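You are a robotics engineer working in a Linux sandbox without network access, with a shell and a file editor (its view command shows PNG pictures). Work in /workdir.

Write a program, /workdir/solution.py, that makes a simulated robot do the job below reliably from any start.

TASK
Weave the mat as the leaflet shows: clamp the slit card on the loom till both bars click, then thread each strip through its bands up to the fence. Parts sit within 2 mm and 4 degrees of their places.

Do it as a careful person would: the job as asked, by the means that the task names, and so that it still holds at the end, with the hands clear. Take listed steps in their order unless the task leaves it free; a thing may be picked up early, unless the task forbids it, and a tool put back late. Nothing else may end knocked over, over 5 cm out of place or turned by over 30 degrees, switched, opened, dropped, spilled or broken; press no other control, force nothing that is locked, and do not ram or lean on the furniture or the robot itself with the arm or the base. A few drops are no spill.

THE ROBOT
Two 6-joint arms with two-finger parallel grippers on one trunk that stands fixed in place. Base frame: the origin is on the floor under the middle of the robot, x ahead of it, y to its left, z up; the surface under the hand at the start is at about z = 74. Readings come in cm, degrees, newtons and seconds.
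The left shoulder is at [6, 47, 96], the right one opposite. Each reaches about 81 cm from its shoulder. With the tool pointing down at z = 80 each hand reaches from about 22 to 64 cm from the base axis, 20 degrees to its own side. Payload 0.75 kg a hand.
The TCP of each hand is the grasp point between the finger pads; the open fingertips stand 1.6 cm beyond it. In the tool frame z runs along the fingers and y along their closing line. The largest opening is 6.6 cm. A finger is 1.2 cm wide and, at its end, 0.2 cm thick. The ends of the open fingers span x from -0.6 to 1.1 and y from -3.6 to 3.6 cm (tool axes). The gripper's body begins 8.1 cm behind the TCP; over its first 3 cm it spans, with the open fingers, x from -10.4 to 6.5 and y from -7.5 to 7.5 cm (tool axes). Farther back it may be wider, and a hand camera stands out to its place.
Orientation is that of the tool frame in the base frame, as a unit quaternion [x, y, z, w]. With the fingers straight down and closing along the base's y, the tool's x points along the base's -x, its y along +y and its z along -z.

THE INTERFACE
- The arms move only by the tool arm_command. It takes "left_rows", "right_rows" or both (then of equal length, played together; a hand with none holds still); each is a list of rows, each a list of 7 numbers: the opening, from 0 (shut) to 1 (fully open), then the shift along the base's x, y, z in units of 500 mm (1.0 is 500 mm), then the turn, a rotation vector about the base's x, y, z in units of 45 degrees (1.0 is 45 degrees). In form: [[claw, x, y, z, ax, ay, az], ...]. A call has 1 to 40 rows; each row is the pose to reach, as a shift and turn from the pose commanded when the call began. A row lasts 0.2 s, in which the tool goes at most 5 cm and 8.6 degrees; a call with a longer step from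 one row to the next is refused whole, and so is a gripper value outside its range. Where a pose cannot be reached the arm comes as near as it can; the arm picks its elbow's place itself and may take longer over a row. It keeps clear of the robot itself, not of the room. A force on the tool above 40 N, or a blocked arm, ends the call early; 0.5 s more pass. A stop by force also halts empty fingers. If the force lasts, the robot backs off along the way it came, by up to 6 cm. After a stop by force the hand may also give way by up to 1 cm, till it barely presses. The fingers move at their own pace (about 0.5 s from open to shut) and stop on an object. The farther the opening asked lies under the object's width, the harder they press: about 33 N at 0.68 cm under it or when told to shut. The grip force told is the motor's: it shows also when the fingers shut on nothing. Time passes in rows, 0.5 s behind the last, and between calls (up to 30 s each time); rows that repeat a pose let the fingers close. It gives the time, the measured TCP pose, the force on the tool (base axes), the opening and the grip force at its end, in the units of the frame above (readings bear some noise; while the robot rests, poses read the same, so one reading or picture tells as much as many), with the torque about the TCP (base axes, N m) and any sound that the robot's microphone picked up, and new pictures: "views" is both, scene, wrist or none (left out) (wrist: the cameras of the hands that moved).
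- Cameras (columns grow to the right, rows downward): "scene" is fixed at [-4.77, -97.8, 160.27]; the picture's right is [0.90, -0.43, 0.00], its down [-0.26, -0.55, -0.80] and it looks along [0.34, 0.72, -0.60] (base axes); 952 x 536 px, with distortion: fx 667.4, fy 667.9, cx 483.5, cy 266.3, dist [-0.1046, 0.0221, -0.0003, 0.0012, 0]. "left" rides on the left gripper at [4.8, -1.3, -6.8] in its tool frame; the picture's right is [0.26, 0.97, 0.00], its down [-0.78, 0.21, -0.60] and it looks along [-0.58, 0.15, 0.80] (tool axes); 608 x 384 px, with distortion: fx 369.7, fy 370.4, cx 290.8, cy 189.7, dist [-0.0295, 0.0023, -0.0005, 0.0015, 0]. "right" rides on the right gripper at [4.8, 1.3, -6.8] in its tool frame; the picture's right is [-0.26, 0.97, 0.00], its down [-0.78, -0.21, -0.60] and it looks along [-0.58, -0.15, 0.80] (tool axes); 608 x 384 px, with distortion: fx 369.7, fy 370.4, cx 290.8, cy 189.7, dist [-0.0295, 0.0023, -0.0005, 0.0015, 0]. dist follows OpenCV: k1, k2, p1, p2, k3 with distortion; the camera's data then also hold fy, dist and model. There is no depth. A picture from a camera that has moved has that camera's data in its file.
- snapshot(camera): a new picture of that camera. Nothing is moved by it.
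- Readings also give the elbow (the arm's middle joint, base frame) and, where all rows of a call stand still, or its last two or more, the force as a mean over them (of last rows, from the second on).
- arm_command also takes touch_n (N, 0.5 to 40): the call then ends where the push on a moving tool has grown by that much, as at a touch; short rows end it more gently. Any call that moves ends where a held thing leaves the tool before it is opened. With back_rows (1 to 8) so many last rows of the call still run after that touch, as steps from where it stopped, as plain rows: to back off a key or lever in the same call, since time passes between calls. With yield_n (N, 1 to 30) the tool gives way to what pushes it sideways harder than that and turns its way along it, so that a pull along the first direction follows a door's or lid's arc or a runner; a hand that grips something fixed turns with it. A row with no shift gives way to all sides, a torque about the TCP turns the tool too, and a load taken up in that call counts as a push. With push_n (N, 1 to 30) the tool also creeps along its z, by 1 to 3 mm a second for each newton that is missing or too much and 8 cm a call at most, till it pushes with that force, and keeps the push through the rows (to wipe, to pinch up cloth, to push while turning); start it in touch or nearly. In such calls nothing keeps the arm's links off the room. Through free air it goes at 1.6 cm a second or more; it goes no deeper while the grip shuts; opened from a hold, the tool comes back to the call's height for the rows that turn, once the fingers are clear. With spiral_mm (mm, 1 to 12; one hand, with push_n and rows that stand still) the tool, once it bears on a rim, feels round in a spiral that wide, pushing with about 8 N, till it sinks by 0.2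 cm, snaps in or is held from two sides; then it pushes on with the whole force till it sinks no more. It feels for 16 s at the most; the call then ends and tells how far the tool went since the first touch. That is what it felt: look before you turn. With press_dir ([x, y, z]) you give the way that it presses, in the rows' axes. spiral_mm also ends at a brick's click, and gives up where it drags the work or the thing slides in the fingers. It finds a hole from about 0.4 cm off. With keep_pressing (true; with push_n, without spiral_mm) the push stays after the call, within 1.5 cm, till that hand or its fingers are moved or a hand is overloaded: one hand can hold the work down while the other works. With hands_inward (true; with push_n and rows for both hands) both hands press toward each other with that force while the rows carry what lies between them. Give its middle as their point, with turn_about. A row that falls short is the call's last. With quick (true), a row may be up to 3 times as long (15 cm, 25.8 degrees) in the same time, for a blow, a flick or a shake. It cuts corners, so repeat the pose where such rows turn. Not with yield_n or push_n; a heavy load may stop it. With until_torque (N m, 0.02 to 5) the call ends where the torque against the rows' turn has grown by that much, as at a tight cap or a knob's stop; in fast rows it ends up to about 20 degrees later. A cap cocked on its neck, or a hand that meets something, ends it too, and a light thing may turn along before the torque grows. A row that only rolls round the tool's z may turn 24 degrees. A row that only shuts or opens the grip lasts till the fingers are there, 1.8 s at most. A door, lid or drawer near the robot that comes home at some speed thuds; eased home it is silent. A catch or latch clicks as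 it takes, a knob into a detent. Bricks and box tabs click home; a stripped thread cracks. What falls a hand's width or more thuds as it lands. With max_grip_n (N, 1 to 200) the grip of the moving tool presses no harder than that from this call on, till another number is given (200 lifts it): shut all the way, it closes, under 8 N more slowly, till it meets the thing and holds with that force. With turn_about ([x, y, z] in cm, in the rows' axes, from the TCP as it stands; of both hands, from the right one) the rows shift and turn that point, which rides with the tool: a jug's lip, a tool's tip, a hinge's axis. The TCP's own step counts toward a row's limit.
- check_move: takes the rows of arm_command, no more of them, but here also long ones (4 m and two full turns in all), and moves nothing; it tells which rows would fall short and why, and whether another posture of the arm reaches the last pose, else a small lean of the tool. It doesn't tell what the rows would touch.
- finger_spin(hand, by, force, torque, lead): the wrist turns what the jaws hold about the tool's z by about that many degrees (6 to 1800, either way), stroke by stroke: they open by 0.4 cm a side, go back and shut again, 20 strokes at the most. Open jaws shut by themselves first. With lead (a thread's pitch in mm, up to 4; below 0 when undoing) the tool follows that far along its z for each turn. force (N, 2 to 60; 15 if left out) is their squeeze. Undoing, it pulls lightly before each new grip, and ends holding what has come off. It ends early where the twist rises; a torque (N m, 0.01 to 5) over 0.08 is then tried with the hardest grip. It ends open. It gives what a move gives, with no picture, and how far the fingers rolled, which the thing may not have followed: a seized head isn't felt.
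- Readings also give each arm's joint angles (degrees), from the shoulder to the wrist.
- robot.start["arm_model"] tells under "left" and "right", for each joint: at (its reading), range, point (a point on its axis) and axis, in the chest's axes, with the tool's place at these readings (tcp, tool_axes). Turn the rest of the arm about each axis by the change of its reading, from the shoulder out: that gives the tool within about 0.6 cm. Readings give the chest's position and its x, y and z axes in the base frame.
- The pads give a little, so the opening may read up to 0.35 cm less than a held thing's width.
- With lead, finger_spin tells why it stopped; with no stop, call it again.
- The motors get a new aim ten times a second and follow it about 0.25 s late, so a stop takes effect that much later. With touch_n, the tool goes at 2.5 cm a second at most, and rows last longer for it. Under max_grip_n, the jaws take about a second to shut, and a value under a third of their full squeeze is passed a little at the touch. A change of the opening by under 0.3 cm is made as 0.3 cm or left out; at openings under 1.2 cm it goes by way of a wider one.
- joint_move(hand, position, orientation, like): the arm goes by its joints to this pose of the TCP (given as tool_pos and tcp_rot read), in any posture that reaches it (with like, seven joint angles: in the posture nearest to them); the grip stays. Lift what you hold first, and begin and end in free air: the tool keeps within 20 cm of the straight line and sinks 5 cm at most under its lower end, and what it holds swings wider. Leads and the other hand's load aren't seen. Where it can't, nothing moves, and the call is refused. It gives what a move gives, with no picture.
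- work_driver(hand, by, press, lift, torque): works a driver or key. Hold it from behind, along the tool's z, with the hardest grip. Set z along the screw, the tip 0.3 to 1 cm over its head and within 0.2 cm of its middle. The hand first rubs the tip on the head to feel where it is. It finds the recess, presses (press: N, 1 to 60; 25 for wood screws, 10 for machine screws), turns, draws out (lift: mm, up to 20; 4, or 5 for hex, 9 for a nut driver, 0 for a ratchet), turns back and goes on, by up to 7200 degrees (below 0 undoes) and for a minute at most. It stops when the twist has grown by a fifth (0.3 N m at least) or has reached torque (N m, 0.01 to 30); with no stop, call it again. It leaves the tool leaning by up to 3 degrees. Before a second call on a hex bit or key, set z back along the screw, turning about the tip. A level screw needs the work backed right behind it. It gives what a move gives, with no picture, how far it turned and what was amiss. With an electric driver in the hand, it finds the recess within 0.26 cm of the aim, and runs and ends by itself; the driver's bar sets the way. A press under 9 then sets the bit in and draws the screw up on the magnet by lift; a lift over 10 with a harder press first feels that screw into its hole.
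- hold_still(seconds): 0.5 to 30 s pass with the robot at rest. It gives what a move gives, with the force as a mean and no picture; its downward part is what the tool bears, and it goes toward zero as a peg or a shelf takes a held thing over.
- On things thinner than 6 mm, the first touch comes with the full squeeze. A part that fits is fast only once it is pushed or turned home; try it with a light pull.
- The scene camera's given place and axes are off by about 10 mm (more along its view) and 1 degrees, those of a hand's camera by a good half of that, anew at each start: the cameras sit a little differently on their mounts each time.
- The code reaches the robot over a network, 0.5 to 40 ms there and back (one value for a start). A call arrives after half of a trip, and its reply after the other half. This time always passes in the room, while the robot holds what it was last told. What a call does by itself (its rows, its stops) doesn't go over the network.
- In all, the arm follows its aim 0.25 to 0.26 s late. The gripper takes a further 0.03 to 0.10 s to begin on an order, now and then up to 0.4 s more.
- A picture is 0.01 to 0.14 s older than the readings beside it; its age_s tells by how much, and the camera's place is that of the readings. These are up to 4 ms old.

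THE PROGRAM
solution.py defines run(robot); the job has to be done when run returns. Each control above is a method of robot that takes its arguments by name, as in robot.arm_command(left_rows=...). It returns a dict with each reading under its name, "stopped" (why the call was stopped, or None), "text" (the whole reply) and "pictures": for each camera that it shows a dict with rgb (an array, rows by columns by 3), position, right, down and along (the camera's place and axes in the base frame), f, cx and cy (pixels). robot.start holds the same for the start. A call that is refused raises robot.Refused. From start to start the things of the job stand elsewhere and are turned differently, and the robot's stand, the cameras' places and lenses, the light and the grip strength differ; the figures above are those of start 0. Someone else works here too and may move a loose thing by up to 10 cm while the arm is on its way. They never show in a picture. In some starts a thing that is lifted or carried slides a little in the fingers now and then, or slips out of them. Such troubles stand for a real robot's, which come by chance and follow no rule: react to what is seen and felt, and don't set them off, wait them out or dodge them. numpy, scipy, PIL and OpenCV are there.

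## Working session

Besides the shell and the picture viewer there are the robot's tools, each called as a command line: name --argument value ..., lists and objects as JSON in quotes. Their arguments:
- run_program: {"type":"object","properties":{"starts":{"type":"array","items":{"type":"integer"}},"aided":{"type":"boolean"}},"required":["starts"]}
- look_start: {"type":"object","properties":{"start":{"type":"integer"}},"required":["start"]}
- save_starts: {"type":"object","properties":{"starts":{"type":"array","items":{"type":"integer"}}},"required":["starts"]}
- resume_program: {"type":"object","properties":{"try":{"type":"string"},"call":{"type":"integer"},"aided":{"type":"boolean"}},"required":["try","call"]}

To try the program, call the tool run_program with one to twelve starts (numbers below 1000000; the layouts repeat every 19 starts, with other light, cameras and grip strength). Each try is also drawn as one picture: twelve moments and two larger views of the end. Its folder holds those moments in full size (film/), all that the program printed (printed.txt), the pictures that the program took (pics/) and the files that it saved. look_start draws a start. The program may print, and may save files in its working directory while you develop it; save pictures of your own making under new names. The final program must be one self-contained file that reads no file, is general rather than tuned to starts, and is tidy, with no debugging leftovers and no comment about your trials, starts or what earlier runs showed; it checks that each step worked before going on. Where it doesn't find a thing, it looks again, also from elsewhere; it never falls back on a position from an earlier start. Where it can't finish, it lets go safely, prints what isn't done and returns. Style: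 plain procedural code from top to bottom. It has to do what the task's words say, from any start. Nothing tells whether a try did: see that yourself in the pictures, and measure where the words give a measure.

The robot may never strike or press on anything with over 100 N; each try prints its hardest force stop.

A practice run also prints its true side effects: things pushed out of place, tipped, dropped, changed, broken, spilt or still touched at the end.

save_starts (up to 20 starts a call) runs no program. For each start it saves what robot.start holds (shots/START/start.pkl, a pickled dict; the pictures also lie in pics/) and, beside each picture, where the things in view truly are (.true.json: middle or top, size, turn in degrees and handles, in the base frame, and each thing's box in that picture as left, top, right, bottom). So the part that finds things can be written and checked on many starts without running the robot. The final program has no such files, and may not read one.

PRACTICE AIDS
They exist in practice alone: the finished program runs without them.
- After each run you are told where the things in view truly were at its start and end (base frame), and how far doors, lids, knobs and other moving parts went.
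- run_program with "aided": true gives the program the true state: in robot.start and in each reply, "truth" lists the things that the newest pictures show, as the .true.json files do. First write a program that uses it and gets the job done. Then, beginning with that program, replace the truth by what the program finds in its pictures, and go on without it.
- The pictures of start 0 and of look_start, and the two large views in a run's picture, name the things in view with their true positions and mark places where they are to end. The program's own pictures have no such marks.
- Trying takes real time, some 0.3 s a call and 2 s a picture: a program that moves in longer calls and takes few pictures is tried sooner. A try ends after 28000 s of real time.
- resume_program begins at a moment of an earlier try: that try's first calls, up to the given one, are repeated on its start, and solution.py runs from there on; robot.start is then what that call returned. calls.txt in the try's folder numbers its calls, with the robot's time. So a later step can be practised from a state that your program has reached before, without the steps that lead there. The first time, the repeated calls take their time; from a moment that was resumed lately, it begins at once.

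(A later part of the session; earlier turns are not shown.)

```bash
cd /workdir && cat src/p8_handle.py src/p9_task.py
```

```text
# ---------------------------------------------------------------- picking up and setting down
# A grip is the tool's pose in a thing's frame. A way is a cost and the poses that a held thing has to
# take, the lowest or last one first.

TAB_GAP, BAR_GAP, LIFT = 1.3, 2.6, 6.5
TAKEN_FROM, MISHAPS = {}, []


def opening(name):
    return BAR_GAP if kind(name) == 'bar' else TAB_GAP


def fingertips(lean):
    """The tool with its fingertips standing on the origin, leaning towards x and closing along y."""
    return shift(z=.5 * abs(np.sin(lean))) @ pointing(0, lean) @ shift(-.35, 0, -1.6)


def grips(name):
    """The grips on a thing with their costs, cheapest first: bars by their sides, card and strips by a tab.

    After a mishap chance has a say, so that the same grip is not tried over and over.
    """
    if name == 'card':
        holds = [(0, shift(side * (CARD_HALF - STOCK / 2), 0, .5) @ turn('z', np.pi / 2)) for side in (-1, 1)]
    elif kind(name) == 'bar':
        holds = [((y / 5) ** 2, shift(0, y, .35) @ turn('z', np.pi / 2)) for y in (0, -2, 2, -3.5, 3.5, -5.5, 5.5)]
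    else:
        holds = [(0, shift(0, STOCK / 2 - STRIP_HALF, .55))]
    return sorted([(cost + (lean / 30) ** 2 + RNG.uniform(0, len(MISHAPS)), hold @ turn('z', flip) @ fingertips(lean * DEG))
                   for cost, hold in holds for flip in (0, np.pi) for lean in range(-55, 56, 5)], key=lambda grip: grip[0])


def ways_down(name, T, easy_roll=20):
    """Ways to a pose from above. A bar may be rolled, which lets the hand lean across it and reach farther."""
    ways = []
    for roll in sorted(range(-28, 29, 4), key=abs) if kind(name) == 'bar' else [0]:
        low = T @ shift(z=.35 + 1.1 * abs(np.sin(roll * DEG))) @ turn('y', roll * DEG) @ shift(z=-.35)
        ways.append(((roll / easy_roll) ** 2, [low, shift(z=3) @ low]))
    return ways


def best_way(hand, name, grip, ways, boxes, spare=.8):
    """The cost and last pose of the cheapest way with this grip; the cost is infinite if no way is open."""
    best = np.inf, None
    for cost, poses in ways:
        total = cost
        for T in poses:
            if total < best[0]:
                total = max(total, cost + strain(hand, T @ grip, opening(name), boxes, spare))
        if total < best[0]:
            best = total, poses[0]
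    return best


def plan_grip(name, ways):
    """The cheapest hand and grip that take the thing from where it lies along one of the ways."""
    boxes, ways_up, best = obstacles(name), ways_down(name, where(name)), dict(cost=np.inf)
    for cost, grip in grips(name):
        for hand in HANDS if cost < best['cost'] else ():
            taking, low = best_way(hand, name, grip, ways_up, boxes)
            if cost + taking < best['cost']:
                total = cost + taking + best_way(hand, name, grip, ways, boxes)[0]
                if total < best['cost']:
                    best = dict(cost=total, hand=hand, grip=grip, roll=inv(where(name)) @ low)
    return best


def free_places(name):
    """Poses for a thing on the board, those with room to spare first."""
    boxes = obstacles(name)
    places = [where('board') @ shift(x, y) @ turn('z', angle) for x, y, angle in RNG.uniform(-1, 1, (3000, 3)) * [15, 25, np.pi]]
    rooms = [room((some_points(name, T) * [1, 1, 0] + [0, 0, BOARD_Z + 1.7], 1.6), [part[2:] for part in boxes]) for T in places]
    return [places[i] for i in np.argsort(-np.minimum(rooms, 2), kind='stable') if rooms[i] > 0]


def stopover(name, ways, limit):
    """A place to take the thing to, from which a much better grip leads along one of the ways; or None."""
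    boxes, holds = obstacles(name), [(cost, hand, grip) for cost, grip in grips(name) for hand in HANDS]
    taking, placing = (np.array([cost + best_way(hand, name, grip, some, boxes)[0] for cost, hand, grip in holds])
                       for some in (ways_down(name, where(name)), ways))
    for T in free_places(name) if taking.min() + placing.min() + 4 < limit else ():
        there = ways_down(name, T)[:1]
        if all(any(best_way(hand, name, grip, there, boxes)[0] == 0 for (_, hand, grip), fit in zip(holds, fits) if fit)
               for fits in (placing < placing.min() + .5, taking < taking.min() + 2)):
            return T
    return None


def length_threaded(name):
    """How far a strip that lies along a lane has to be drawn back to be free of the bands."""
    T = where(name, 'loom')
    x, y, z = apply(T, [0, STRIP_HALF, 0])
    in_lane = kind(name) not in ('card', 'bar') and T[1, 1] > .98 and abs(x) < 7.4 and abs(z) < 1 and y < FENCE_Y + 1
    return max(y + 1 - BANDS_START, 0) * in_lane


def pick(name, plan):
    if plan['cost'] == np.inf:
        raise Trouble(f'no grip takes the {name} to its place')
    hand, grip, roll = plan['hand'], plan['grip'], plan['roll']
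    say('pick', name, hand, plan['cost'], 'lean', np.arccos(-grip[2, 2]) / DEG, apply(grip, [.35, 0, 1.6])[:2], 'roll', show(roll)[4])  #D
    travel(hand, shift(z=LIFT) @ where(name) @ roll @ grip)
    look(hand, name)
    set_fingers(hand, opening(name))
    settle(hand, shift(z=2) @ where(name) @ roll @ grip, within=.15)
    if not look(hand, name):
        raise Trouble(f'the {name} has been moved')
    TAKEN_FROM[name] = where(name)
    settle(hand, shift(z=1.8) @ where(name) @ roll @ grip, within=.15)
    settle(hand, where(name) @ roll @ grip, within=.08, tries=4)
    set_fingers(hand, 0)
    if (GAP[hand] > 1) != (kind(name) == 'bar'):
        raise Trouble(f'the fingers have missed the {name}')
    squared = step(twist(where(name, hand) @ grip) * [1, 0, 1, 0, 1, 0]) @ inv(grip)
    drawn = length_threaded(name)
    declare(name, squared, np.zeros(6), hand)
    loosen(name, [.15, .05, .2, .015, .04, .008] if kind(name) == 'bar' else [.12, .03, .12, .006, .03, .006], grip)
    if drawn:
        glide(hand, where(name) @ shift(0, -drawn) @ inv(squared), free=False)
    glide(hand, shift(z=LIFT) @ where(hand))
    if not look(hand, name):
        raise Trouble(f'the {name} is not in the fingers')
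    say('in hand', show(grip @ POSE[name]), GAP[hand])  #D
    return hand


def withdraw(hand):
    """Lets go, lifts the hand clear and opens it."""
    for name in held_by(hand):
        attach(name, 'loom' if np.abs(where(name, 'loom')[:2, 3]).max() < 11 else None)
        loosen(name, [.1, .1, .2, .02, .03, .01])
    if GAP[hand] < 6:
        set_fingers(hand, max(TAB_GAP, min(GAP[hand] + 1.1, BAR_GAP)))
        glide(hand, shift(z=LIFT) @ where(hand))
        set_fingers(hand, 6.6)


def set_down(hand, name, places):
    """Puts the held thing at the first of these places that the hand can get to."""
    boxes, grip = obstacles(name), inv(POSE[name])
    for T in places:
        ways = [way for drop in (.2, .6) for way in ways_down(name, shift(z=drop) @ T)[:7]]
        cost, low = best_way(hand, name, grip, ways, boxes, .2)
        if cost < BRUSHING:
            travel(hand, shift(z=LIFT) @ low @ grip)
            glide(hand, low @ grip, free=False)
            return withdraw(hand)
    raise Trouble(f'no place to set the {name} down')


def fetch(name, ways):
    """Picks a thing up so that it can follow one of the ways, by way of another place if need be; tells the hand."""
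    plan = plan_grip(name, ways)
    T = stopover(name, ways, plan['cost']) if plan['cost'] > 8 else None
    if T is not None:
        say('stopover', plan['cost'], show(T))  #D
        set_down(pick(name, plan_grip(name, ways_down(name, T)[:1])), name, [T] + free_places(name))
        find(name)
        plan = plan_grip(name, ways)
    return pick(name, plan)


def put_back(hand):
    """Returns what is carried to the board, best where it was taken; what already rests on the loom stays there."""
    for name in held_by(hand):
        if not length_threaded(name) and np.any(np.abs(where(name, 'loom')[:3, 3]) > [11, 11, 1.2]):
            set_down(hand, name, [TAKEN_FROM[name]] * int(TAKEN_FROM[name][2, 3] < BOARD_Z + .3) + free_places(name))


def go_to_rest(hand):
    travel(hand, rest_pose(hand))


def clear_hands():
    """Empties both hands and takes them up and aside, as far as that can be done."""
    for action in (put_back, withdraw, go_to_rest, reset_aim):
        for hand in HANDS:
            try:
                action(hand)
            except (Trouble, ROBOT['robot'].Refused) as trouble:
                print('While clearing the hands:', trouble)
                say('CLEAR', trouble)  #D


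# ---------------------------------------------------------------- the steps of the job

LANES = {'red': (0, 3), 'blue': (1, 4), 'yellow': (2, 5)}
PARTS = [f'{sort} {number}' for sort in (*LANES, 'bar') for number in (1, 2)] + ['card']
HOVER, ENTRY_Y = 3.2, -8.8


def begin(robot):
    """Starts all estimates, and finds each hand camera's place from the fingers in its picture."""
    ROBOT['robot'] = robot
    for hand in HANDS:
        picture = robot.start['pictures'][hand]
        axes = Rotation.from_matrix(np.transpose([picture['right'], picture['down'], picture['along']])).as_matrix()
        mount = inv(read_pose(robot.start, hand)) @ frame(picture['position'], axes)
        declare(hand + ' base', SHOULDER[hand], [.6, .6, .3, .007, .007, 0])
        declare(hand + ' arm', np.zeros(6), DEG * np.array([.9, .5, .5, 2.5, 2.5, 2.3]), hand + ' base')
        declare(hand + ' camera', mount, [.45, .45, .6, .008, .008, .008], hand)
        CLAW[hand] = 1.
    take_readings(robot.start)
    for hand in HANDS:
        track(take_view(hand, robot.start), hand, tries=10, share=.85)
        reset_aim(hand)
    declare('loom', shift(48, 0, BOARD_Z + LOOM_HEIGHT), np.ones(6))
    declare('board', shift(z=-LOOM_HEIGHT), np.zeros(6), 'loom')
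    MODEL['board'] = build(board_faces(), 5)
    for name in PARTS:
        declare(name, where('board'), np.zeros(6))


def survey():
    """Finds the loom, learns each arm's errors from views of it, and finds the parts."""
    if 'loom' not in MODEL:
        search(take_view('left'), 'loom')
    find('loom')
    for hand in HANDS:
        seen = 0
        for _ in range(8):
            if seen < 4:
                view = take_view(face('loom', hand))
                track(view, hand, tries=10, share=.85)
                seen += track(view, 'loom', tries=6, share=.6)
        if seen < 4:
            raise Trouble(f'the {hand} camera does not make out the loom')
        say(hand, POSE[hand + ' arm'] / DEG, show(inv(SHOULDER[hand]) @ POSE[hand + ' base']), show(where('loom')))  #D
    attach('board', None)
    for spot in spots():
        if not all(name in MODEL for name in PARTS):
            sweep(spot, PARTS)


def observe(hand, name, points, distance, times=1, **options):
    """Measures a thing against the loom, each time from another viewpoint."""
    points = np.vstack([points, some_points('loom', where('loom'))[::3]])
    for _ in range(times + 3):
        aim_camera(hand, points, distance, **options)
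        times -= look(hand, 'loom', name)
        if times == 0:
            return
    raise Trouble(f'the {name} is not to be seen at the loom')


def holding(name, T):
    """The tool's pose when the held thing has pose T on the loom."""
    return where('loom') @ T @ inv(POSE[name])


def way_in_hand(hand, name, ways):
    """The thing's last pose on the loom, along the best way that is open as it really sits in the fingers."""
    last = best_way(hand, name, inv(POSE[name]), ways, obstacles(name, 'loom', 'card'), .4)[1]
    if last is None:
        raise Trouble(f'the {name} sits askew in the fingers')
    return inv(where('loom')) @ last


def holes(name):
    return flat(PEGS if name == 'card' else [(0, -PEG_Y), (0, PEG_Y)], 0)


def on_pegs(name, goal):
    T = where(name, 'loom')
    near = np.linalg.norm((T - goal)[:2, 3]) < .4 and (T[0, 0] if name == 'card' else abs(T[1, 1])) > .997
    say('on pegs?', name, show(inv(goal) @ T))  #D
    return near and apply(T, holes(name))[:, 2].max() < PEG_HEIGHT - .25


def ways_onto_pegs(name, goal):
    ends = [np.eye(4)] if name == 'card' else [shift(z=.2), shift(z=.2) @ turn('z', np.pi)]
    return sorted([way for end in ends for way in ways_down(name, where('loom') @ goal @ end, 5)], key=lambda way: way[0])


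def work_down(hand, name, low):
    """Lowers the held thing with a light push, and wiggles it where it catches on the pegs."""
    last = np.inf
    for _ in range(24):
        above = (where(name, 'loom') - low)[2, 3]
        if above < .15:
            break
        wiggle = RNG.uniform(-1, 1, 6) * [.12, .12, 0, 0, .03, .015] * (last - above < .1)
        glide(hand, holding(name, shift(z=above - .3) @ low @ step(wiggle)), free=False)
        say('down', show(inv(low) @ where(name, 'loom')), FORCE[hand])  #D
        last = above


def lower_onto_pegs(hand, name, goal):
    other, distance = OTHER[hand], 22 if name == 'card' else 16
    low = way_in_hand(hand, name, ways_onto_pegs(name, goal))
    hover, ready = (shift(z=z - low[2, 3]) @ low for z in (HOVER, PEG_HEIGHT + .35))
    say('low: roll', np.arccos(min(1, low[2, 2])) / DEG, 'slack', slack(hand, holding(name, ready)))  #D
    travel(hand, holding(name, hover))
    for _ in range(4):
        allow_slip(name, .05)
        look(hand, name)
        observe(other, name, some_points(name, where('loom') @ ready), distance, times=2,
                work=[holding(name, ready), holding(name, low)])
        for _ in range(2):
            settle(hand, holding(name, ready), apply(POSE[name], holes(name)), within=.08)
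            look(other, name)
        work_down(hand, name, low)
        allow_slip(name, .15)
        if look(other, name) and on_pegs(name, goal):
            break
        glide(hand, holding(name, hover), free=False)
    else:
        raise Trouble(f'the {name} does not go onto the pegs')
    withdraw(hand)
    declare(name, goal, [.15, .15, .25, .03, .05, .02], 'loom')
    observe(other, name, some_points(name, where(name)), distance)


def put_on_pegs(name, goal):
    find(name)
    if not on_pegs(name, goal):
        SOUNDS.clear()
        lower_onto_pegs(fetch(name, ways_onto_pegs(name, goal)), name, goal)
    if not on_pegs(name, goal):
        raise Trouble(f'the {name} has not stayed on the pegs')
    attach(name, 'loom')
    PLACED[name] = goal


def press_bar(name, goal):
    """Presses a bar with shut fingertips, ever harder till it clicks: in its middle, else near its ends."""
    for y in (0, -3.5, 3.5):
        if any('snap' in sound or 'click' in sound for sound in SOUNDS):
            return
        top, boxes = apply(where(name), [0, y, BAR_HEIGHT]), obstacles(name)
        options = [(hand, frame(top) @ turn('z', heading_to(hand, top)) @ fingertips(lean * DEG))
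                   for lean in range(0, 60, 5) for hand in HANDS]
        hand, T = min(options, key=lambda option: strain(*option, 0, boxes))
        if not possible(hand, [T], 0, boxes):
            continue
        set_fingers(hand, 0)
        travel(hand, shift(z=3) @ T)
        if not look(hand, 'card'):
            observe(OTHER[hand], name, some_points(name, where(name)), 16, work=[where(hand), T])
            travel(hand, shift(z=3) @ T)
        settle(hand, shift(z=.4) @ T, within=.1)
        glide(hand, T, free=False)
        aim, per_newton, heard = AIM[hand], lead_per_newton(hand, [0, 0, -1]), len(SOUNDS)
        for force in range(5, 75, 5):
            play(hand, [aim + force * per_newton] * 2)
            say('press', force, where(hand)[:3, 3] - T[:3, 3], FORCE[hand])  #D
            if len(SOUNDS) > heard or np.linalg.norm(FORCE[hand]) > 33 or np.linalg.norm((where(hand) - T)[:3, 3]) > 1:
                break
        play(hand, [aim])
        glide(hand, shift(z=1) @ T, free=False)
        withdraw(hand)
        allow_slip('loom', .1)
        for part in (name, 'card'):
            loosen(part, [.05, .05, .15, .01, .01, .005])
    if not any('snap' in sound or 'click' in sound for sound in SOUNDS):
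        raise Trouble(f'the {name} has not clicked')


def in_lane(goal, tip, height=0.):
    """A strip's pose on the loom with its tip at that y."""
    return goal @ shift(0, tip - FENCE_Y, height)


def ways_along_lane(name, goal):
    """The fingers take a strip as near to the fence as their reach and the neighbours' tabs allow."""
    rests = [.3, .7, 1.1, 1.5, 1.9, 2.3, 3, 4, 5, 6.5]
    poses = [in_lane(goal, FENCE_Y - rest) for rest in rests] + [in_lane(goal, ENTRY_Y), in_lane(goal, ENTRY_Y, 2)]
    return [(rest / 3, [where('loom') @ T for T in poses[i:]]) for i, rest in enumerate(rests)]


def under_bands(view, name, goal):
    """Whether the raised bands of the lane show white between the stretches where the strip shows."""
    lane = round(goal[0, 3] / LANE_PITCH + 2.5)
    raised = (np.arange(7) + lane) % 2 == 1
    points = apply(where('loom', view['camera']), [(goal[0, 3], 2 * band - 6, .6 if up else .35) for band, up in enumerate(raised)])
    shown = in_sight(view, points) & (cast(scene_in(view, name), points)[0] > .97)
    tones = tone(lookup(view['rgb'], project(view, points)[None]))[0]
    steps = tones[shown & ~raised, None] - tones[shown & raised]
    say('bands', shown * 1, agreement(steps, unit(tone(COLOURS[kind(name)]) - tone(COLOURS['card']))).max(0, initial=0))  #D
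    return steps.size == 0 or agreement(steps, unit(tone(COLOURS[kind(name)]) - tone(COLOURS['card']))).max(0).min() > .4


def tip_of(name):
    return where(name, 'loom')[1, 3] + STRIP_HALF


def slide(hand, name, goal, end, offset=0.):
    """Moves the held strip's tip along the lane; tells whether it got there.

    Any resistance swings the arm to one side, where the tip would wedge under a band. So the strip sets out
    by offset to the other side, and moves farther over when it is held back.
    """
    side, lead = np.sign(SHOULDER[hand][1, 3]), 0
    for tip in np.linspace(tip_of(name), end, int(abs(end - tip_of(name)) / .8) + 2)[1:]:
        for _ in range(4):
            T = shift(side * offset) @ in_lane(goal, tip, -.1)
            glide(hand, holding(name, shift(lead) @ T), .7, free=False)
            aside, behind = (T - where(name, 'loom'))[:2, 3]
            say('slide', tip, (apply(where(name, 'loom'), [(0, 8.2, 0), (0, -8.2, 0)]) - goal[:3, 3]).ravel(), 'HELD' * int(behind >= .5))  #D
            if behind < .5:
                break
            offset += .2
        else:
            return False
        lead, offset = np.clip(lead + .4 * aside, -.35, .35), .9 * offset
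    return True


def thread(hand, name, goal):
    """Slides the held strip under its bands, and lets it go in the middle of its lane."""
    other = OTHER[hand]
    last = way_in_hand(hand, name, ways_along_lane(name, goal))
    end, entry = last[1, 3] + STRIP_HALF, in_lane(goal, ENTRY_Y, .3)
    work = [holding(name, T) for T in (entry, in_lane(goal, 0), last)]
    travel(hand, holding(name, in_lane(goal, ENTRY_Y - .7, 1.2)))
    for offset in (.3, .5, 0, -.2):
        allow_slip(name, .05)
        look(hand, name)
        observe(other, name, some_points(name, where('loom') @ in_lane(goal, ENTRY_Y + 4)), 17, work=work,
                facing=where('loom')[:3, :3] @ [1, -.6, -1.1])
        settle(hand, holding(name, entry), apply(POSE[name], [(0, -8, 0), (0, 8, 0)]), within=.12, tries=4)
        through = slide(hand, name, goal, end, offset)
        for part in PLACED:
            allow_slip(part, .04)
        if through:
            allow_slip(name, .05)
            loosen(name, [0, 0, 0, .01, 0, .01], shift(0, -STRIP_HALF))
            observe(other, name, some_points(name, where(name)), 16, work=[where(hand)], facing=[0, 0, -1])
            if under_bands(VIEW[other], name, goal):
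                break
        slide(hand, name, goal, ENTRY_Y)
        glide(hand, holding(name, in_lane(goal, ENTRY_Y - .7, .8)))
    else:
        raise Trouble(f'the {name} does not go through its bands')
    for _ in range(6):
        say('centre', show(inv(goal) @ where(name, 'loom')))  #D
        if abs((where(name, 'loom') - goal)[0, 3]) < .04:
            break
        glide(hand, holding(name, in_lane(goal, end, -.05)), free=False)
    withdraw(hand)


def push_home(name, goal):
    """Pushes a threaded strip up to the fence with the front corner of the shut fingertips.

    If it lies off the middle of its lane, they then drag its tab sideways.
    """
    hand, boxes = nearer_hand(apply(where('loom'), [0, -30, 0])), obstacles(name)
    x, y, _ = apply(where(name, 'loom'), [0, -STRIP_HALF, 0])
    home, aside = FENCE_Y - 2 * STRIP_HALF, (goal - where(name, 'loom'))[0, 3]
    stations = [where('loom') @ shift(x, along, PLATE_HEIGHT + z) for along, z in ((y - 1, 3), (y - 1, .5), (home, .5))]
    for skew, lean in ((skew * DEG, lean * DEG) for skew in sorted(range(-60, 61, 10), key=abs) for lean in range(30, 55, 5)):
        above, behind, end = poses = [T @ turn('z', np.pi / 2 + skew) @ shift(-.5 * np.cos(lean)) @ fingertips(lean) for T in stations]
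        if possible(hand, poses, 0, boxes, 1.5):
            break
    else:
        raise Trouble(f'the {name} is out of reach')
    say('push', skew / DEG, lean / DEG)  #D
    set_fingers(hand, 0)
    travel(hand, above)
    look(hand)
    settle(hand, behind, within=.12, tries=4)
    glide(hand, end, .3, free=False)
    push = where('loom')[:3, :3] @ [np.clip(20 * aside, -4, 4) * (abs(aside) > .1), 4, 0]
    play(hand, [AIM[hand] + lead_per_newton(hand, push)] * 3)
    say('pushed', (where(hand) - end)[:3, 3], FORCE[hand])  #D
    glide(hand, behind, .5, free=False)
    glide(hand, above)
    set_fingers(hand, 6.6)
    declare(name, goal, np.zeros(6), 'loom')


def is_threaded(name, goal):
    """Whether a strip that has just been found already runs under the bands of this lane."""
    along = length_threaded(name) > 9 and abs((where(name, 'loom') - goal)[0, 3]) < .5
    return along and len(MISHAPS) < 3 and under_bands(take_view(face(name)), name, goal)


def weave(name, goal):
    """Threads a strip unless that is done, and pushes it till it lies at the fence."""
    if PLACED.pop(name, None) is None:
        find(name)
        if not is_threaded(name, goal):
            thread(fetch(name, ways_along_lane(name, goal)), name, goal)
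    for pushes in range(4):
        tip = tip_of(name)
        declare(name, in_lane(goal, tip), [.15, .3, .04, .004, .01, .015], 'loom')
        observe(nearer_hand(apply(where('loom'), [0, 30, 0])), name, some_points(name, where(name)), 15, times=1 + (tip > FENCE_Y - .2))
        miss = np.linalg.norm((goal - where(name, 'loom'))[:2, 3])
        say('HOME', pushes, name, show(inv(goal) @ where(name, 'loom')))  #D
        if miss < .12 + .03 * pushes:
            PLACED[name] = goal
            return
        push_home(name, goal)
    raise Trouble(f'the {name} is not at its place')


def persist(action, *arguments):
    """Tries a step till it has worked, with empty hands and a new look at the loom after each mishap."""
    while len(MISHAPS) < 7:
        try:
            if MISHAPS and not ('loom' in MODEL and look(face('loom'), 'loom')):
                find('loom')
            action(*arguments)
            return MISHAPS.clear()
        except (Trouble, ROBOT['robot'].Refused) as trouble:
            print('Mishap:', trouble)
            say('TROUBLE', trouble)  #D
            MISHAPS.append(trouble)
            clear_hands()
    raise Trouble('too many mishaps')


def easiest(sort, ways, goal):
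    """Of the parts of a sort that are left, the one that is most easily taken to this place."""
    left = [name for name in PARTS if kind(name) == sort and name not in PLACED]
    return min(left, key=lambda name: plan_grip(name, ways(name, goal))['cost'] if name in MODEL else np.inf)


def run(robot):
    jobs = [('card', 'on its pegs', np.eye(4), ways_onto_pegs, [put_on_pegs])]
    jobs += [('bar', f'on the {side} pegs', shift(x, 0, STOCK), ways_onto_pegs, [put_on_pegs, press_bar])
             for side, x in (('far', PEG_X), ('near', -PEG_X))]
    jobs += [(colour, f'strip in lane {lane + 1}', shift(lane_x(lane), FENCE_Y - STRIP_HALF, PLATE_HEIGHT), ways_along_lane, [weave])
             for colour in LANES for lane in LANES[colour]]
    begin(robot)
    try:
        persist(survey)
        while jobs:
            sort, _, goal, ways, actions = jobs[0]
            name = easiest(sort, ways, goal)
            say('JOB', name, jobs[0][1])  #D
            for action in actions:
                persist(action, name, goal)
            jobs.pop(0)
        jobs.append(('strips', 'checked again at the fence'))
        for name, goal in list(PLACED.items()):
            if kind(name) in LANES:
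                persist(weave, name, goal)
        print('The mat is woven.')
    except Trouble:
        print('Not done:', '; '.join(f'{sort} {place}' for sort, place, *_ in jobs))
    finally: finish_log()  #D
    clear_hands()
```

```bash
cd /workdir && cat src/p1_frames.py src/p2_shapes.py src/p3_edges.py
```

```text
"""Weaves the card mat: card onto the pegs, two bars clicked on, six strips threaded up to the fence.

Lengths are in cm and angles in radians. A pose is a 4 x 4 matrix.
"""
import cv2
import numpy as np
from scipy.spatial.transform import Rotation

HANDS = ('left', 'right')
OTHER = {'left': 'right', 'right': 'left'}
DEG = np.pi / 180
RNG = np.random.default_rng(0)


# ---------------------------------------------------------------- poses

def unit(v):
    v = np.asarray(v, float)
    return v / np.linalg.norm(v, axis=-1, keepdims=True)


def frame(position, axes=np.eye(3)):
    T = np.eye(4)
    T[:3, :3], T[:3, 3] = axes, position
    return T


def shift(x=0, y=0, z=0):
    return frame([x, y, z])


def turn(axis, angle):
    i, j = {'x': (1, 2), 'y': (2, 0), 'z': (0, 1)}[axis]
    T = np.eye(4)
    T[i, i] = T[j, j] = np.cos(angle)
    T[j, i] = np.sin(angle)
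    T[i, j] = -T[j, i]
    return T


def inv(T):
    return frame(-T[:3, :3].T @ T[:3, 3], T[:3, :3].T)


def step(d):
    """The motion with shift d[:3] and rotation vector d[3:]."""
    return frame(d[:3], cv2.Rodrigues(np.array(d[3:], float))[0])


def twist(T):
    """Shift and rotation vector of a motion."""
    return np.r_[T[:3, 3], Rotation.from_matrix(T[:3, :3]).as_rotvec()]


def apply(T, points):
    return np.asarray(points, float) @ T[:3, :3].T + T[:3, 3]


def adjoint(T):
    """Carries a small motion from frame T into the frame that T is given in."""
    A, (x, y, z) = np.zeros((6, 6)), T[:3, 3]
    A[:3, :3] = A[3:, 3:] = T[:3, :3]
    A[:3, 3:] = np.array([[0, -z, y], [z, 0, -x], [-y, x, 0]]) @ T[:3, :3]
    return A


# ---------------------------------------------------------------- shapes of the things
# The loom's origin is on its top, amid the pegs, with y towards the fence. Each part has its
# origin in the middle of its underside, and the loom's axes when it is in its place.

TABLE_Z, BOARD_THICKNESS, LOOM_HEIGHT = 74., .9, 2.8
PEG_X, PEG_Y, PEG_HEIGHT = 8.6, 5., 1.3
PEGS = [(x, y) for x in (-PEG_X, PEG_X) for y in (-PEG_Y, PEG_Y)]
LANE_PITCH, PLATE_HEIGHT, PLATE_START, BANDS_START, FENCE_Y = 2.4, .21, -10.5, -7., 8.25
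STOCK, CARD_HALF, BAR_HEIGHT, STRIP_HALF, TAB_HEIGHT = .15, 11.2, 1.4, 8.2, 2.04

COLOURS = {
    'table': (75, 73, 72), 'board': (125, 165, 135), 'wood': (235, 195, 130), 'wood side': (130, 98, 45),
    'walnut': (140, 95, 65), 'walnut side': (70, 45, 28), 'line': (235, 220, 195), 'brass': (175, 110, 20),
    'card': (235, 232, 226), 'card tab': (175, 172, 165), 'slit': (40, 40, 36), 'hole': (140, 150, 110),
    'red': (220, 80, 85), 'blue': (90, 145, 215), 'yellow': (240, 215, 95),
    'red tab': (140, 25, 30), 'blue tab': (25, 60, 125), 'yellow tab': (180, 140, 25),
    'leaflet': (215, 210, 200), 'finger': (38, 35, 30), 'unknown': (100, 100, 100)}
MATERIALS = list(COLOURS)
UNKNOWN = MATERIALS.index('unknown')
STUFF = np.array([material.split()[0] for material in MATERIALS])
WELL_LIT = np.array([not material.endswith('side') for material in MATERIALS])


def flat(outline, z):
    return [(x, y, z) for x, y in outline]


def rect(x0, x1, y0, y1):
    return [(x0, y0), (x1, y0), (x1, y1), (x0, y1)]


def circle(x, y, radius, corners=8):
    radius /= np.cos(np.pi / corners)
    return [(x + radius * np.cos(a), y + radius * np.sin(a)) for a in np.arange(corners) * 2 * np.pi / corners]


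def walls(low, high, material):
    return [([low[i - 1], low[i], high[i], high[i - 1]], material) for i in range(len(low))]


def prism(outline, z0, z1, top, side):
    return [(flat(outline, z1), top)] + walls(flat(outline, z0), flat(outline, z1), side)


def lane_x(lane):
    return (lane - 2.5) * LANE_PITCH


def board_faces():
    """The board is drawn a little low, so that it never hides what lies on it or hangs over its edge."""
    leaflet = [(19.75, 21, 0), (19.75, -21, 0), (39, -21, 26.5), (39, 21, 26.5)]
    return [(flat(rect(-18, 40, -30, 30), -1.5), 'board'), (leaflet, 'leaflet')]


def loom_faces():
    outline = rect(-11.98, 11.98, -10.54, 9.48)
    faces = prism(outline, -2.4, 0, 'wood', 'wood side') + walls(flat(outline, -3), flat(outline, -2.4), 'unknown')
    faces += prism(rect(-7.4, 7.4, PLATE_START, -7.14), 0, PLATE_HEIGHT, 'walnut', 'walnut')
    faces += prism(rect(-7.4, 7.4, 7.14, FENCE_Y), 0, PLATE_HEIGHT, 'walnut', 'walnut')
    faces += prism(rect(-7.4, 7.4, FENCE_Y, 9.36), 0, .93, 'walnut', 'walnut side')
    for x in np.arange(-3, 4) * LANE_PITCH:
        faces.append((flat(rect(x - .088, x + .088, -10.4, -7.22), PLATE_HEIGHT + .005), 'line'))
    for x, y in PEGS:
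        foot, neck, tip = (flat(circle(x, y, r), z) for r, z in ((.255, 0), (.255, 1.09), (.127, PEG_HEIGHT)))
        faces += walls(foot, neck, 'brass') + walls(neck, tip, 'brass') + [(tip, 'brass')]
    return faces


def card_faces():
    faces = [(flat(rect(-CARD_HALF, CARD_HALF, BANDS_START, -BANDS_START), STOCK), 'card')]
    faces += [(flat(circle(x, y, .335), STOCK + .005), 'hole') for x, y in PEGS]
    for x in (-CARD_HALF, CARD_HALF - STOCK):
        faces += prism(rect(x, x + STOCK, -1.6, 1.6), 0, TAB_HEIGHT, 'card tab', 'card tab')
    arch, mouth = [(-1.48, STOCK), (-.92, .6), (.92, .6), (1.48, STOCK)], [(-1.6, STOCK), (1.6, STOCK), (.94, .56), (-.94, .56)]
    for lane in range(6):
        x = lane_x(lane)
        for y in BANDS_START + 2 * np.arange(1 - lane % 2, 7, 2):
            faces += walls([(x + u, y, z) for u, z in arch], [(x + u, y + 2, z) for u, z in arch], 'card')[1:]
            faces += [([(x + u, y, z) for u, z in mouth], 'slit'), ([(x + u, y + 2, z) for u, z in mouth[::-1]], 'slit')]
    return faces


def bar_faces():
    return (prism(rect(-.8, .8, -6.6, 6.6), 0, BAR_HEIGHT, 'walnut', 'walnut side')
            + [(flat(circle(0, y, .33), BAR_HEIGHT + .005), 'slit') for y in (-PEG_Y, PEG_Y)])


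def strip_faces(colour):
    end, side = STRIP_HALF, .84
    outline = [(-side, -end), (side, -end), (side, end - .89), (.3, end), (-.3, end), (-side, end - .89)]
    tab = prism(rect(-side, side, -end, STOCK - end), 0, TAB_HEIGHT, colour + ' tab', colour + ' tab')
    return prism(outline, .06, .18, colour, colour) + tab


def finger_faces(gap):
    """Both fingers in the tool's frame; their roots only hide what is behind them."""
    a, b, a2, b2 = (.9, 0, 1.6), (-.092, 0, 1.577), (.9, .177, 1.6), (-.092, .177, 1.577)
    c, d, e, f = (2.086, 2.83, -4.4), (-2.25, .595, -4.4), (2., .595, -4.4), (-2.25, 2.83, -4.4)
    blade = [[a, b, d], [a, d, e], [a, e, c], [a, c, a2], [a2, c, f, b2], [b, b2, f, d], [a, a2, b2, b]]
    root = [(-3., -4.), (-3., -8.), (3., -8.), (3., -5.5), (2.4, -4.1)]
    inner, outer = ([(x, y, z) for x, z in root] for y in (.45, 3.4))
    faces = [(face, 'finger') for face in blade] + walls(outer, inner, 'unknown') + [(inner, 'unknown')]
    return [([(x - .06, side * (y + gap / 2), z) for x, y, z in face[::side]], material)
            for side in (1, -1) for face, material in faces]


def build(faces, spacing=.3):
    """A model from convex faces (corners anticlockwise from outside), with points along their edges."""
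    corners = [np.array(face, float) for face, _ in faces]
    a, b = np.vstack(corners), np.vstack([np.roll(face, -1, 0) for face in corners])
    owner = np.repeat(np.arange(len(faces)), [len(face) for face in corners])
    length = np.linalg.norm(b - a, axis=1)
    count = np.maximum(1, np.round(length / spacing)).astype(int)
    edge = np.repeat(np.arange(len(a)), count)
    share = np.concatenate([(np.arange(n) + .5) / n for n in count])
    return dict(a=a, b=b, first=np.searchsorted(owner, np.arange(len(faces))),
                normal=unit([np.cross(face, np.roll(face, -1, 0)).sum(0) for face in corners]),
                material=np.array([MATERIALS.index(material) for _, material in faces]),
                points=a[edge] + share[:, None] * (b - a)[edge], along=unit(b - a)[edge],
                face=owner[edge], size=(length / count)[edge])


def kind(name):
    return name.split()[0]


def shape_of(name):
    """A thing's model, with the boxes (low and high corner) that the hands keep out of."""
    if name == 'loom':
        pegs = [((x - .3, y - .3, 0), (x + .3, y + .3, PEG_HEIGHT)) for x, y in PEGS]
        return dict(build(loom_faces()), boxes=[((-12, -10.6, -3), (12, 9.5, .1)), ((-7.4, FENCE_Y, 0), (7.4, 9.4, 1))] + pegs)
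    if name == 'card':
        tabs = [((x, -1.6, 0), (x + STOCK, 1.6, TAB_HEIGHT)) for x in (-CARD_HALF, CARD_HALF - STOCK)]
        return dict(build(card_faces()), boxes=[((-CARD_HALF, -7, 0), (CARD_HALF, 7, STOCK)), ((-7, -7, 0), (7, 7, .6))] + tabs)
    if kind(name) == 'bar':
        return dict(build(bar_faces()), boxes=[((-.8, -6.6, 0), (.8, 6.6, BAR_HEIGHT))])
    corner = (-.84, -STRIP_HALF, 0)
    return dict(build(strip_faces(kind(name))),
                boxes=[(corner, (.84, STRIP_HALF, STOCK)), (corner, (.84, STOCK - STRIP_HALF, TAB_HEIGHT))])


# ---------------------------------------------------------------- fitting shapes to pictures

def tone(rgb):
    """Log brightness and two log colour ratios: their steps hardly depend on the light."""
    mix = np.array([[.25, .25, .25], [.9, -.9, 0], [.5, .5, -1]], np.float32)
    return np.log(np.asarray(rgb, np.float32) + 40) @ mix.T


TONES = tone(list(COLOURS.values()))


def prepare(picture):
    """A view: the picture freed of lens distortion, with its camera matrix."""
    K = np.array([[picture['f'], 0, picture['cx']], [0, picture.get('fy', picture['f']), picture['cy']], [0, 0, 1]])
    rgb = np.ascontiguousarray(picture['rgb'], np.float32)
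    size, lens = rgb.shape[1::-1], np.array(picture.get('dist', np.zeros(5)), float)
    maps = cv2.initUndistortRectifyMap(K, lens, None, K, size, cv2.CV_32FC1)
    rgb = cv2.remap(rgb, *maps, cv2.INTER_LINEAR, borderMode=cv2.BORDER_REPLICATE)
    return dict(rgb=cv2.GaussianBlur(rgb, (0, 0), .6), K=K, size=np.array(size), blurred={})


def project(view, points):
    K = view['K']
    return points[..., :2] / np.maximum(points[..., 2:], .1) * [K[0, 0], K[1, 1]] + K[:2, 2]


def rays(view, pixels):
    K = view['K']
    return np.c_[(pixels - K[:2, 2]) / [K[0, 0], K[1, 1]], np.ones(len(pixels))]


def in_sight(view, points):
    """Which points, given in the camera's frame, are in the picture and not behind the other arm."""
    pixel, (centres, radii) = project(view, points), view['arm']
    square, along = np.sum(points * points, 1)[:, None], points @ centres.T
    nearest = np.clip(along / square, 0, 1)
    free = np.sum(centres * centres, 1) - 2 * nearest * along + nearest ** 2 * square > radii ** 2
    return (points[:, 2] > 1) & np.all((pixel > 4) & (pixel < view['size'] - 5), 1) & free.all(1)


def lookup(image, pixels):
    pixels = np.ascontiguousarray(pixels, np.float32)
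    return cv2.remap(image, pixels, None, cv2.INTER_LINEAR, borderMode=cv2.BORDER_REPLICATE)


def cast(scene, ray):
    """Depth and material of what each ray meets first; scene lists models with their poses in the camera."""
    depth, material = np.full(len(ray), 1e4), np.zeros(len(ray), int)
    for model, T in scene:
        eye = inv(T)[:3, 3]
        r = (ray @ T[:3, :3]).astype(np.float32)
        sides = np.cross(model['a'] - eye, model['b'] - eye).astype(np.float32)
        height = np.sum(model['normal'] * (model['a'][model['first']] - eye), 1)
        face, i = np.nonzero(np.logical_and.reduceat(sides @ r.T <= 0, model['first']) & (height < -1e-6)[:, None])
        d = height[face] / np.minimum(np.sum(model['normal'][face] * r[i], 1), -1e-9)
        order = np.argsort(-d)
        order = order[d[order] < depth[i[order]]]
        depth[i[order]], material[i[order]] = d[order], model['material'][face[order]]
    return depth, material


def edge_geometry(view, model, T, ids):
    """Pixels of edge points, their outward normals, how they move with the model, and their lengths."""
    X = model['points'][ids]
    P = apply(T, X)
    pixel = project(view, P)
    along = project(view, P + .01 * model['along'][ids] @ T[:3, :3].T) - pixel
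    scale = np.linalg.norm(along, axis=1) + 1e-9
    normal = np.c_[-along[:, 1], along[:, 0]] / scale[:, None]
    z = np.maximum(P[:, 2], .1)[:, None, None]
    lens = view['K'][0, 0] / z * (T[:2, :3] - P[:, :2, None] / z * T[2, :3])
    return pixel, normal, np.concatenate([lens, np.cross(X[:, None], lens)], 2), 100 * scale * model['size'][ids]


def visible_edges(view, model, T, others):
    """The edge points that should show, with the expected step in tone; none at a crease or faint edge."""
    P = apply(T, model['points'])
    facing = np.sum(model['normal'][model['face']] * (inv(T)[:3, 3] - model['points']), 1) > 0
    ids = np.nonzero(facing & in_sight(view, P) & (model['material'][model['face']] != UNKNOWN))[0]
    if len(ids) == 0:
        return ids, None
    pixel, normal, _, _ = edge_geometry(view, model, T, ids)
    probes = np.vstack([pixel + offset * normal for offset in (-.4, .15, 1.5)])
    depth, met = (x.reshape(3, -1) for x in cast(others + [(model, T)], rays(view, probes)))
    own = model['material'][model['face'][ids]]
    keep = (met[0] == own) & (met[1] != own) & np.all(met != UNKNOWN, 0) & (depth[1] > P[ids, 2] * .99)
    own, beyond = own[keep], met[1][keep]
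    steps = TONES[own] - TONES[beyond] + 1e-6
    return ids[keep], unit(steps) * ((STUFF[own] != STUFF[beyond]) & (np.linalg.norm(steps, axis=1) > .25))[:, None]


def agreement(found, expected):
    """How well steps in tone agree, from 0 to 1. Shadows and gloss upset brightness, so hue may count alone."""
    hue = np.linalg.norm(expected[..., 1:], axis=-1)
    light, red, yellow = np.moveaxis(found, -1, 0)
    tint, in_hue = red * red + yellow * yellow, red * expected[..., 1] + yellow * expected[..., 2]
    strength = np.sqrt(light * light + tint)
    whole = np.where(expected.any(-1), light * expected[..., 0] + in_hue, .7 * strength) / (strength + .08)
    return np.maximum(np.maximum(whole, 0), (hue > .6) / (hue + .1) * in_hue / (np.sqrt(tint) + .1))


def contrast_score(view, pixel, normal, expected, blur):
    """How well the picture's steps in tone agree with the expected ones; one row of points per guess."""
    if blur not in view['blurred']:
        view['blurred'][blur] = cv2.GaussianBlur(tone(view['rgb']), (0, 0), .6 * blur)
    image = view['blurred'][blur]
    found = lookup(image, pixel - blur * normal) - lookup(image, pixel + blur * normal)
    inside = np.all((pixel > 0) & (pixel < view['size'] - 1), -1)
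    return np.mean(agreement(found, np.float32(expected)) ** 2 * inside, 1)


def find_edges(view, pixel, normal, expected, reach):
    """Offset along each normal to the best fitting edge, and how well that edge fits."""
    offsets = np.arange(-reach - 3., reach + 4)
    line = pixel[:, None] + offsets[None, :, None] * normal[:, None]
    side = (normal[:, ::-1] * [1, -1])[:, None]
    rgb = sum(lookup(view['rgb'], line + k * side) for k in (-1, 0, 1)) / 3
    tones = tone(rgb)
    steps = tones[:, :-4] - tones[:, 4:]
    light = rgb ** 1.6 / 25
    slope = np.linalg.norm(light[:, 1:-3] - light[:, 3:-1], axis=2)
    any_edge = np.maximum(.6 * agreement(steps, np.zeros(3)), .42 * slope / (slope + 20))
    fits = np.maximum(agreement(steps, expected[:, None]), any_edge)
    fits = fits[:, 1:-1] * (slope[:, 1:-1] >= slope[:, :-2]) * (slope[:, 1:-1] > slope[:, 2:])
    best = np.argmax(fits ** 2 * np.exp(-.5 * (offsets[3:-3] / reach) ** 2), 1)
    row = np.arange(len(pixel))
    lo, mid, hi = (np.log(slope[row, best + k] + 1) for k in range(3))
    return offsets[3:-3][best] + np.clip(.5 * (hi - lo) / np.maximum(2 * mid - lo - hi, 1e-6), -.5, .5), fits[row, best]


def narrow_down(view, model, T, cov, others):
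    """Draws guesses from the pose's uncertainty and narrows them down to those that fit the picture."""
    mean, spread, prior = np.zeros(6), cov * 1.5, np.linalg.inv(cov)
    for _ in range(8):
        pose = T @ step(mean)
        ids, expected = visible_edges(view, model, pose, others)
        if len(ids) < 8:
            break
        pixel, normal, J, size = edge_geometry(view, model, pose, ids)
        sigma = np.sqrt(np.median(np.einsum('nij,jk,nik->n', J, spread, J)) / 2)
        if sigma < 1.5:
            break
        some = RNG.choice(len(ids), 150, p=size / size.sum())
        guesses = RNG.normal(size=(1200 if sigma > 6 else 400, 6)) @ np.linalg.cholesky(spread).T
        moved = pixel[some] + (guesses @ J[some].reshape(-1, 6).T).reshape(len(guesses), -1, 2)
        score = contrast_score(view, moved, normal[some], expected[some], 6 if sigma > 12 else 3 if sigma > 5 else 1.5)
        score -= .001 * np.sum((guesses + mean) @ prior * (guesses + mean), 1)
        best = guesses[np.argsort(-score)[:12]]
        mean, spread = mean + best[:5].mean(0), .7 * np.cov(best.T) + .04 * spread
    return mean


def fit_pose(view, model, T, cov, others, d):
    """Fits a model's edges to the picture near pose T with covariance cov, beginning with the correction d.

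    Gives the correction, the evidence for it (info, pull), the colour, and how much edge was found: its length in
    pixels, its share of what was due, and its extent against the thing's outline.
    """
    prior = np.linalg.inv(cov)
    for reach in (5, 4, 3, 2, 2):
        pose = T @ step(d)
        if reach in (5, 3):
            ids, expected = visible_edges(view, model, pose, others)
        if len(ids) < 8:
            return dict(share=0., length=0., due=0.)
        pixel, normal, J, size = edge_geometry(view, model, pose, ids)
        offset, fits = find_edges(view, pixel, normal, expected, reach)
        J, size = np.einsum('ni,nij->nj', normal, J), np.minimum(size, 10)
        target = offset + J @ d
        for _ in range(4):
            weight = (fits > .25) * fits * size / 8 / (1 + ((target - J @ d) / (.45 * reach)) ** 2) ** 2
            info, pull = J.T @ (J * weight[:, None]), J.T @ (weight * target)
            d = np.linalg.solve(info + prior, pull)
    good = (fits > .25) & (np.abs(target - J @ d) < np.maximum(1.3, .06 * np.linalg.norm(J[:, :3], axis=1)))
    firm = size * expected.any(1) * WELL_LIT[model['material'][model['face'][ids]]]
    sides, credit = np.trunc(model['along'][ids, 1] / .95), 10 + .08 * firm[good].sum()
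    share = min((firm[good & (sides == side)].sum() + credit) / (firm[sides == side].sum() + credit) for side in (-1, 0, 1))
    DEBUG['fit'] = (pixel, good)  #D
    inside = lookup(view['rgb'], (pixel - 4 * normal)[None])[0]
    colour = np.average(inside, 0, 1e-6 + (model['face'][ids] == 0))
    extent = model['size'][ids[good]].sum() / model['size'][model['face'] == 0].sum()
    return dict(d=d, info=info, pull=pull, share=share, length=firm[good].sum(), due=firm.sum(), extent=extent, colour=colour)
```

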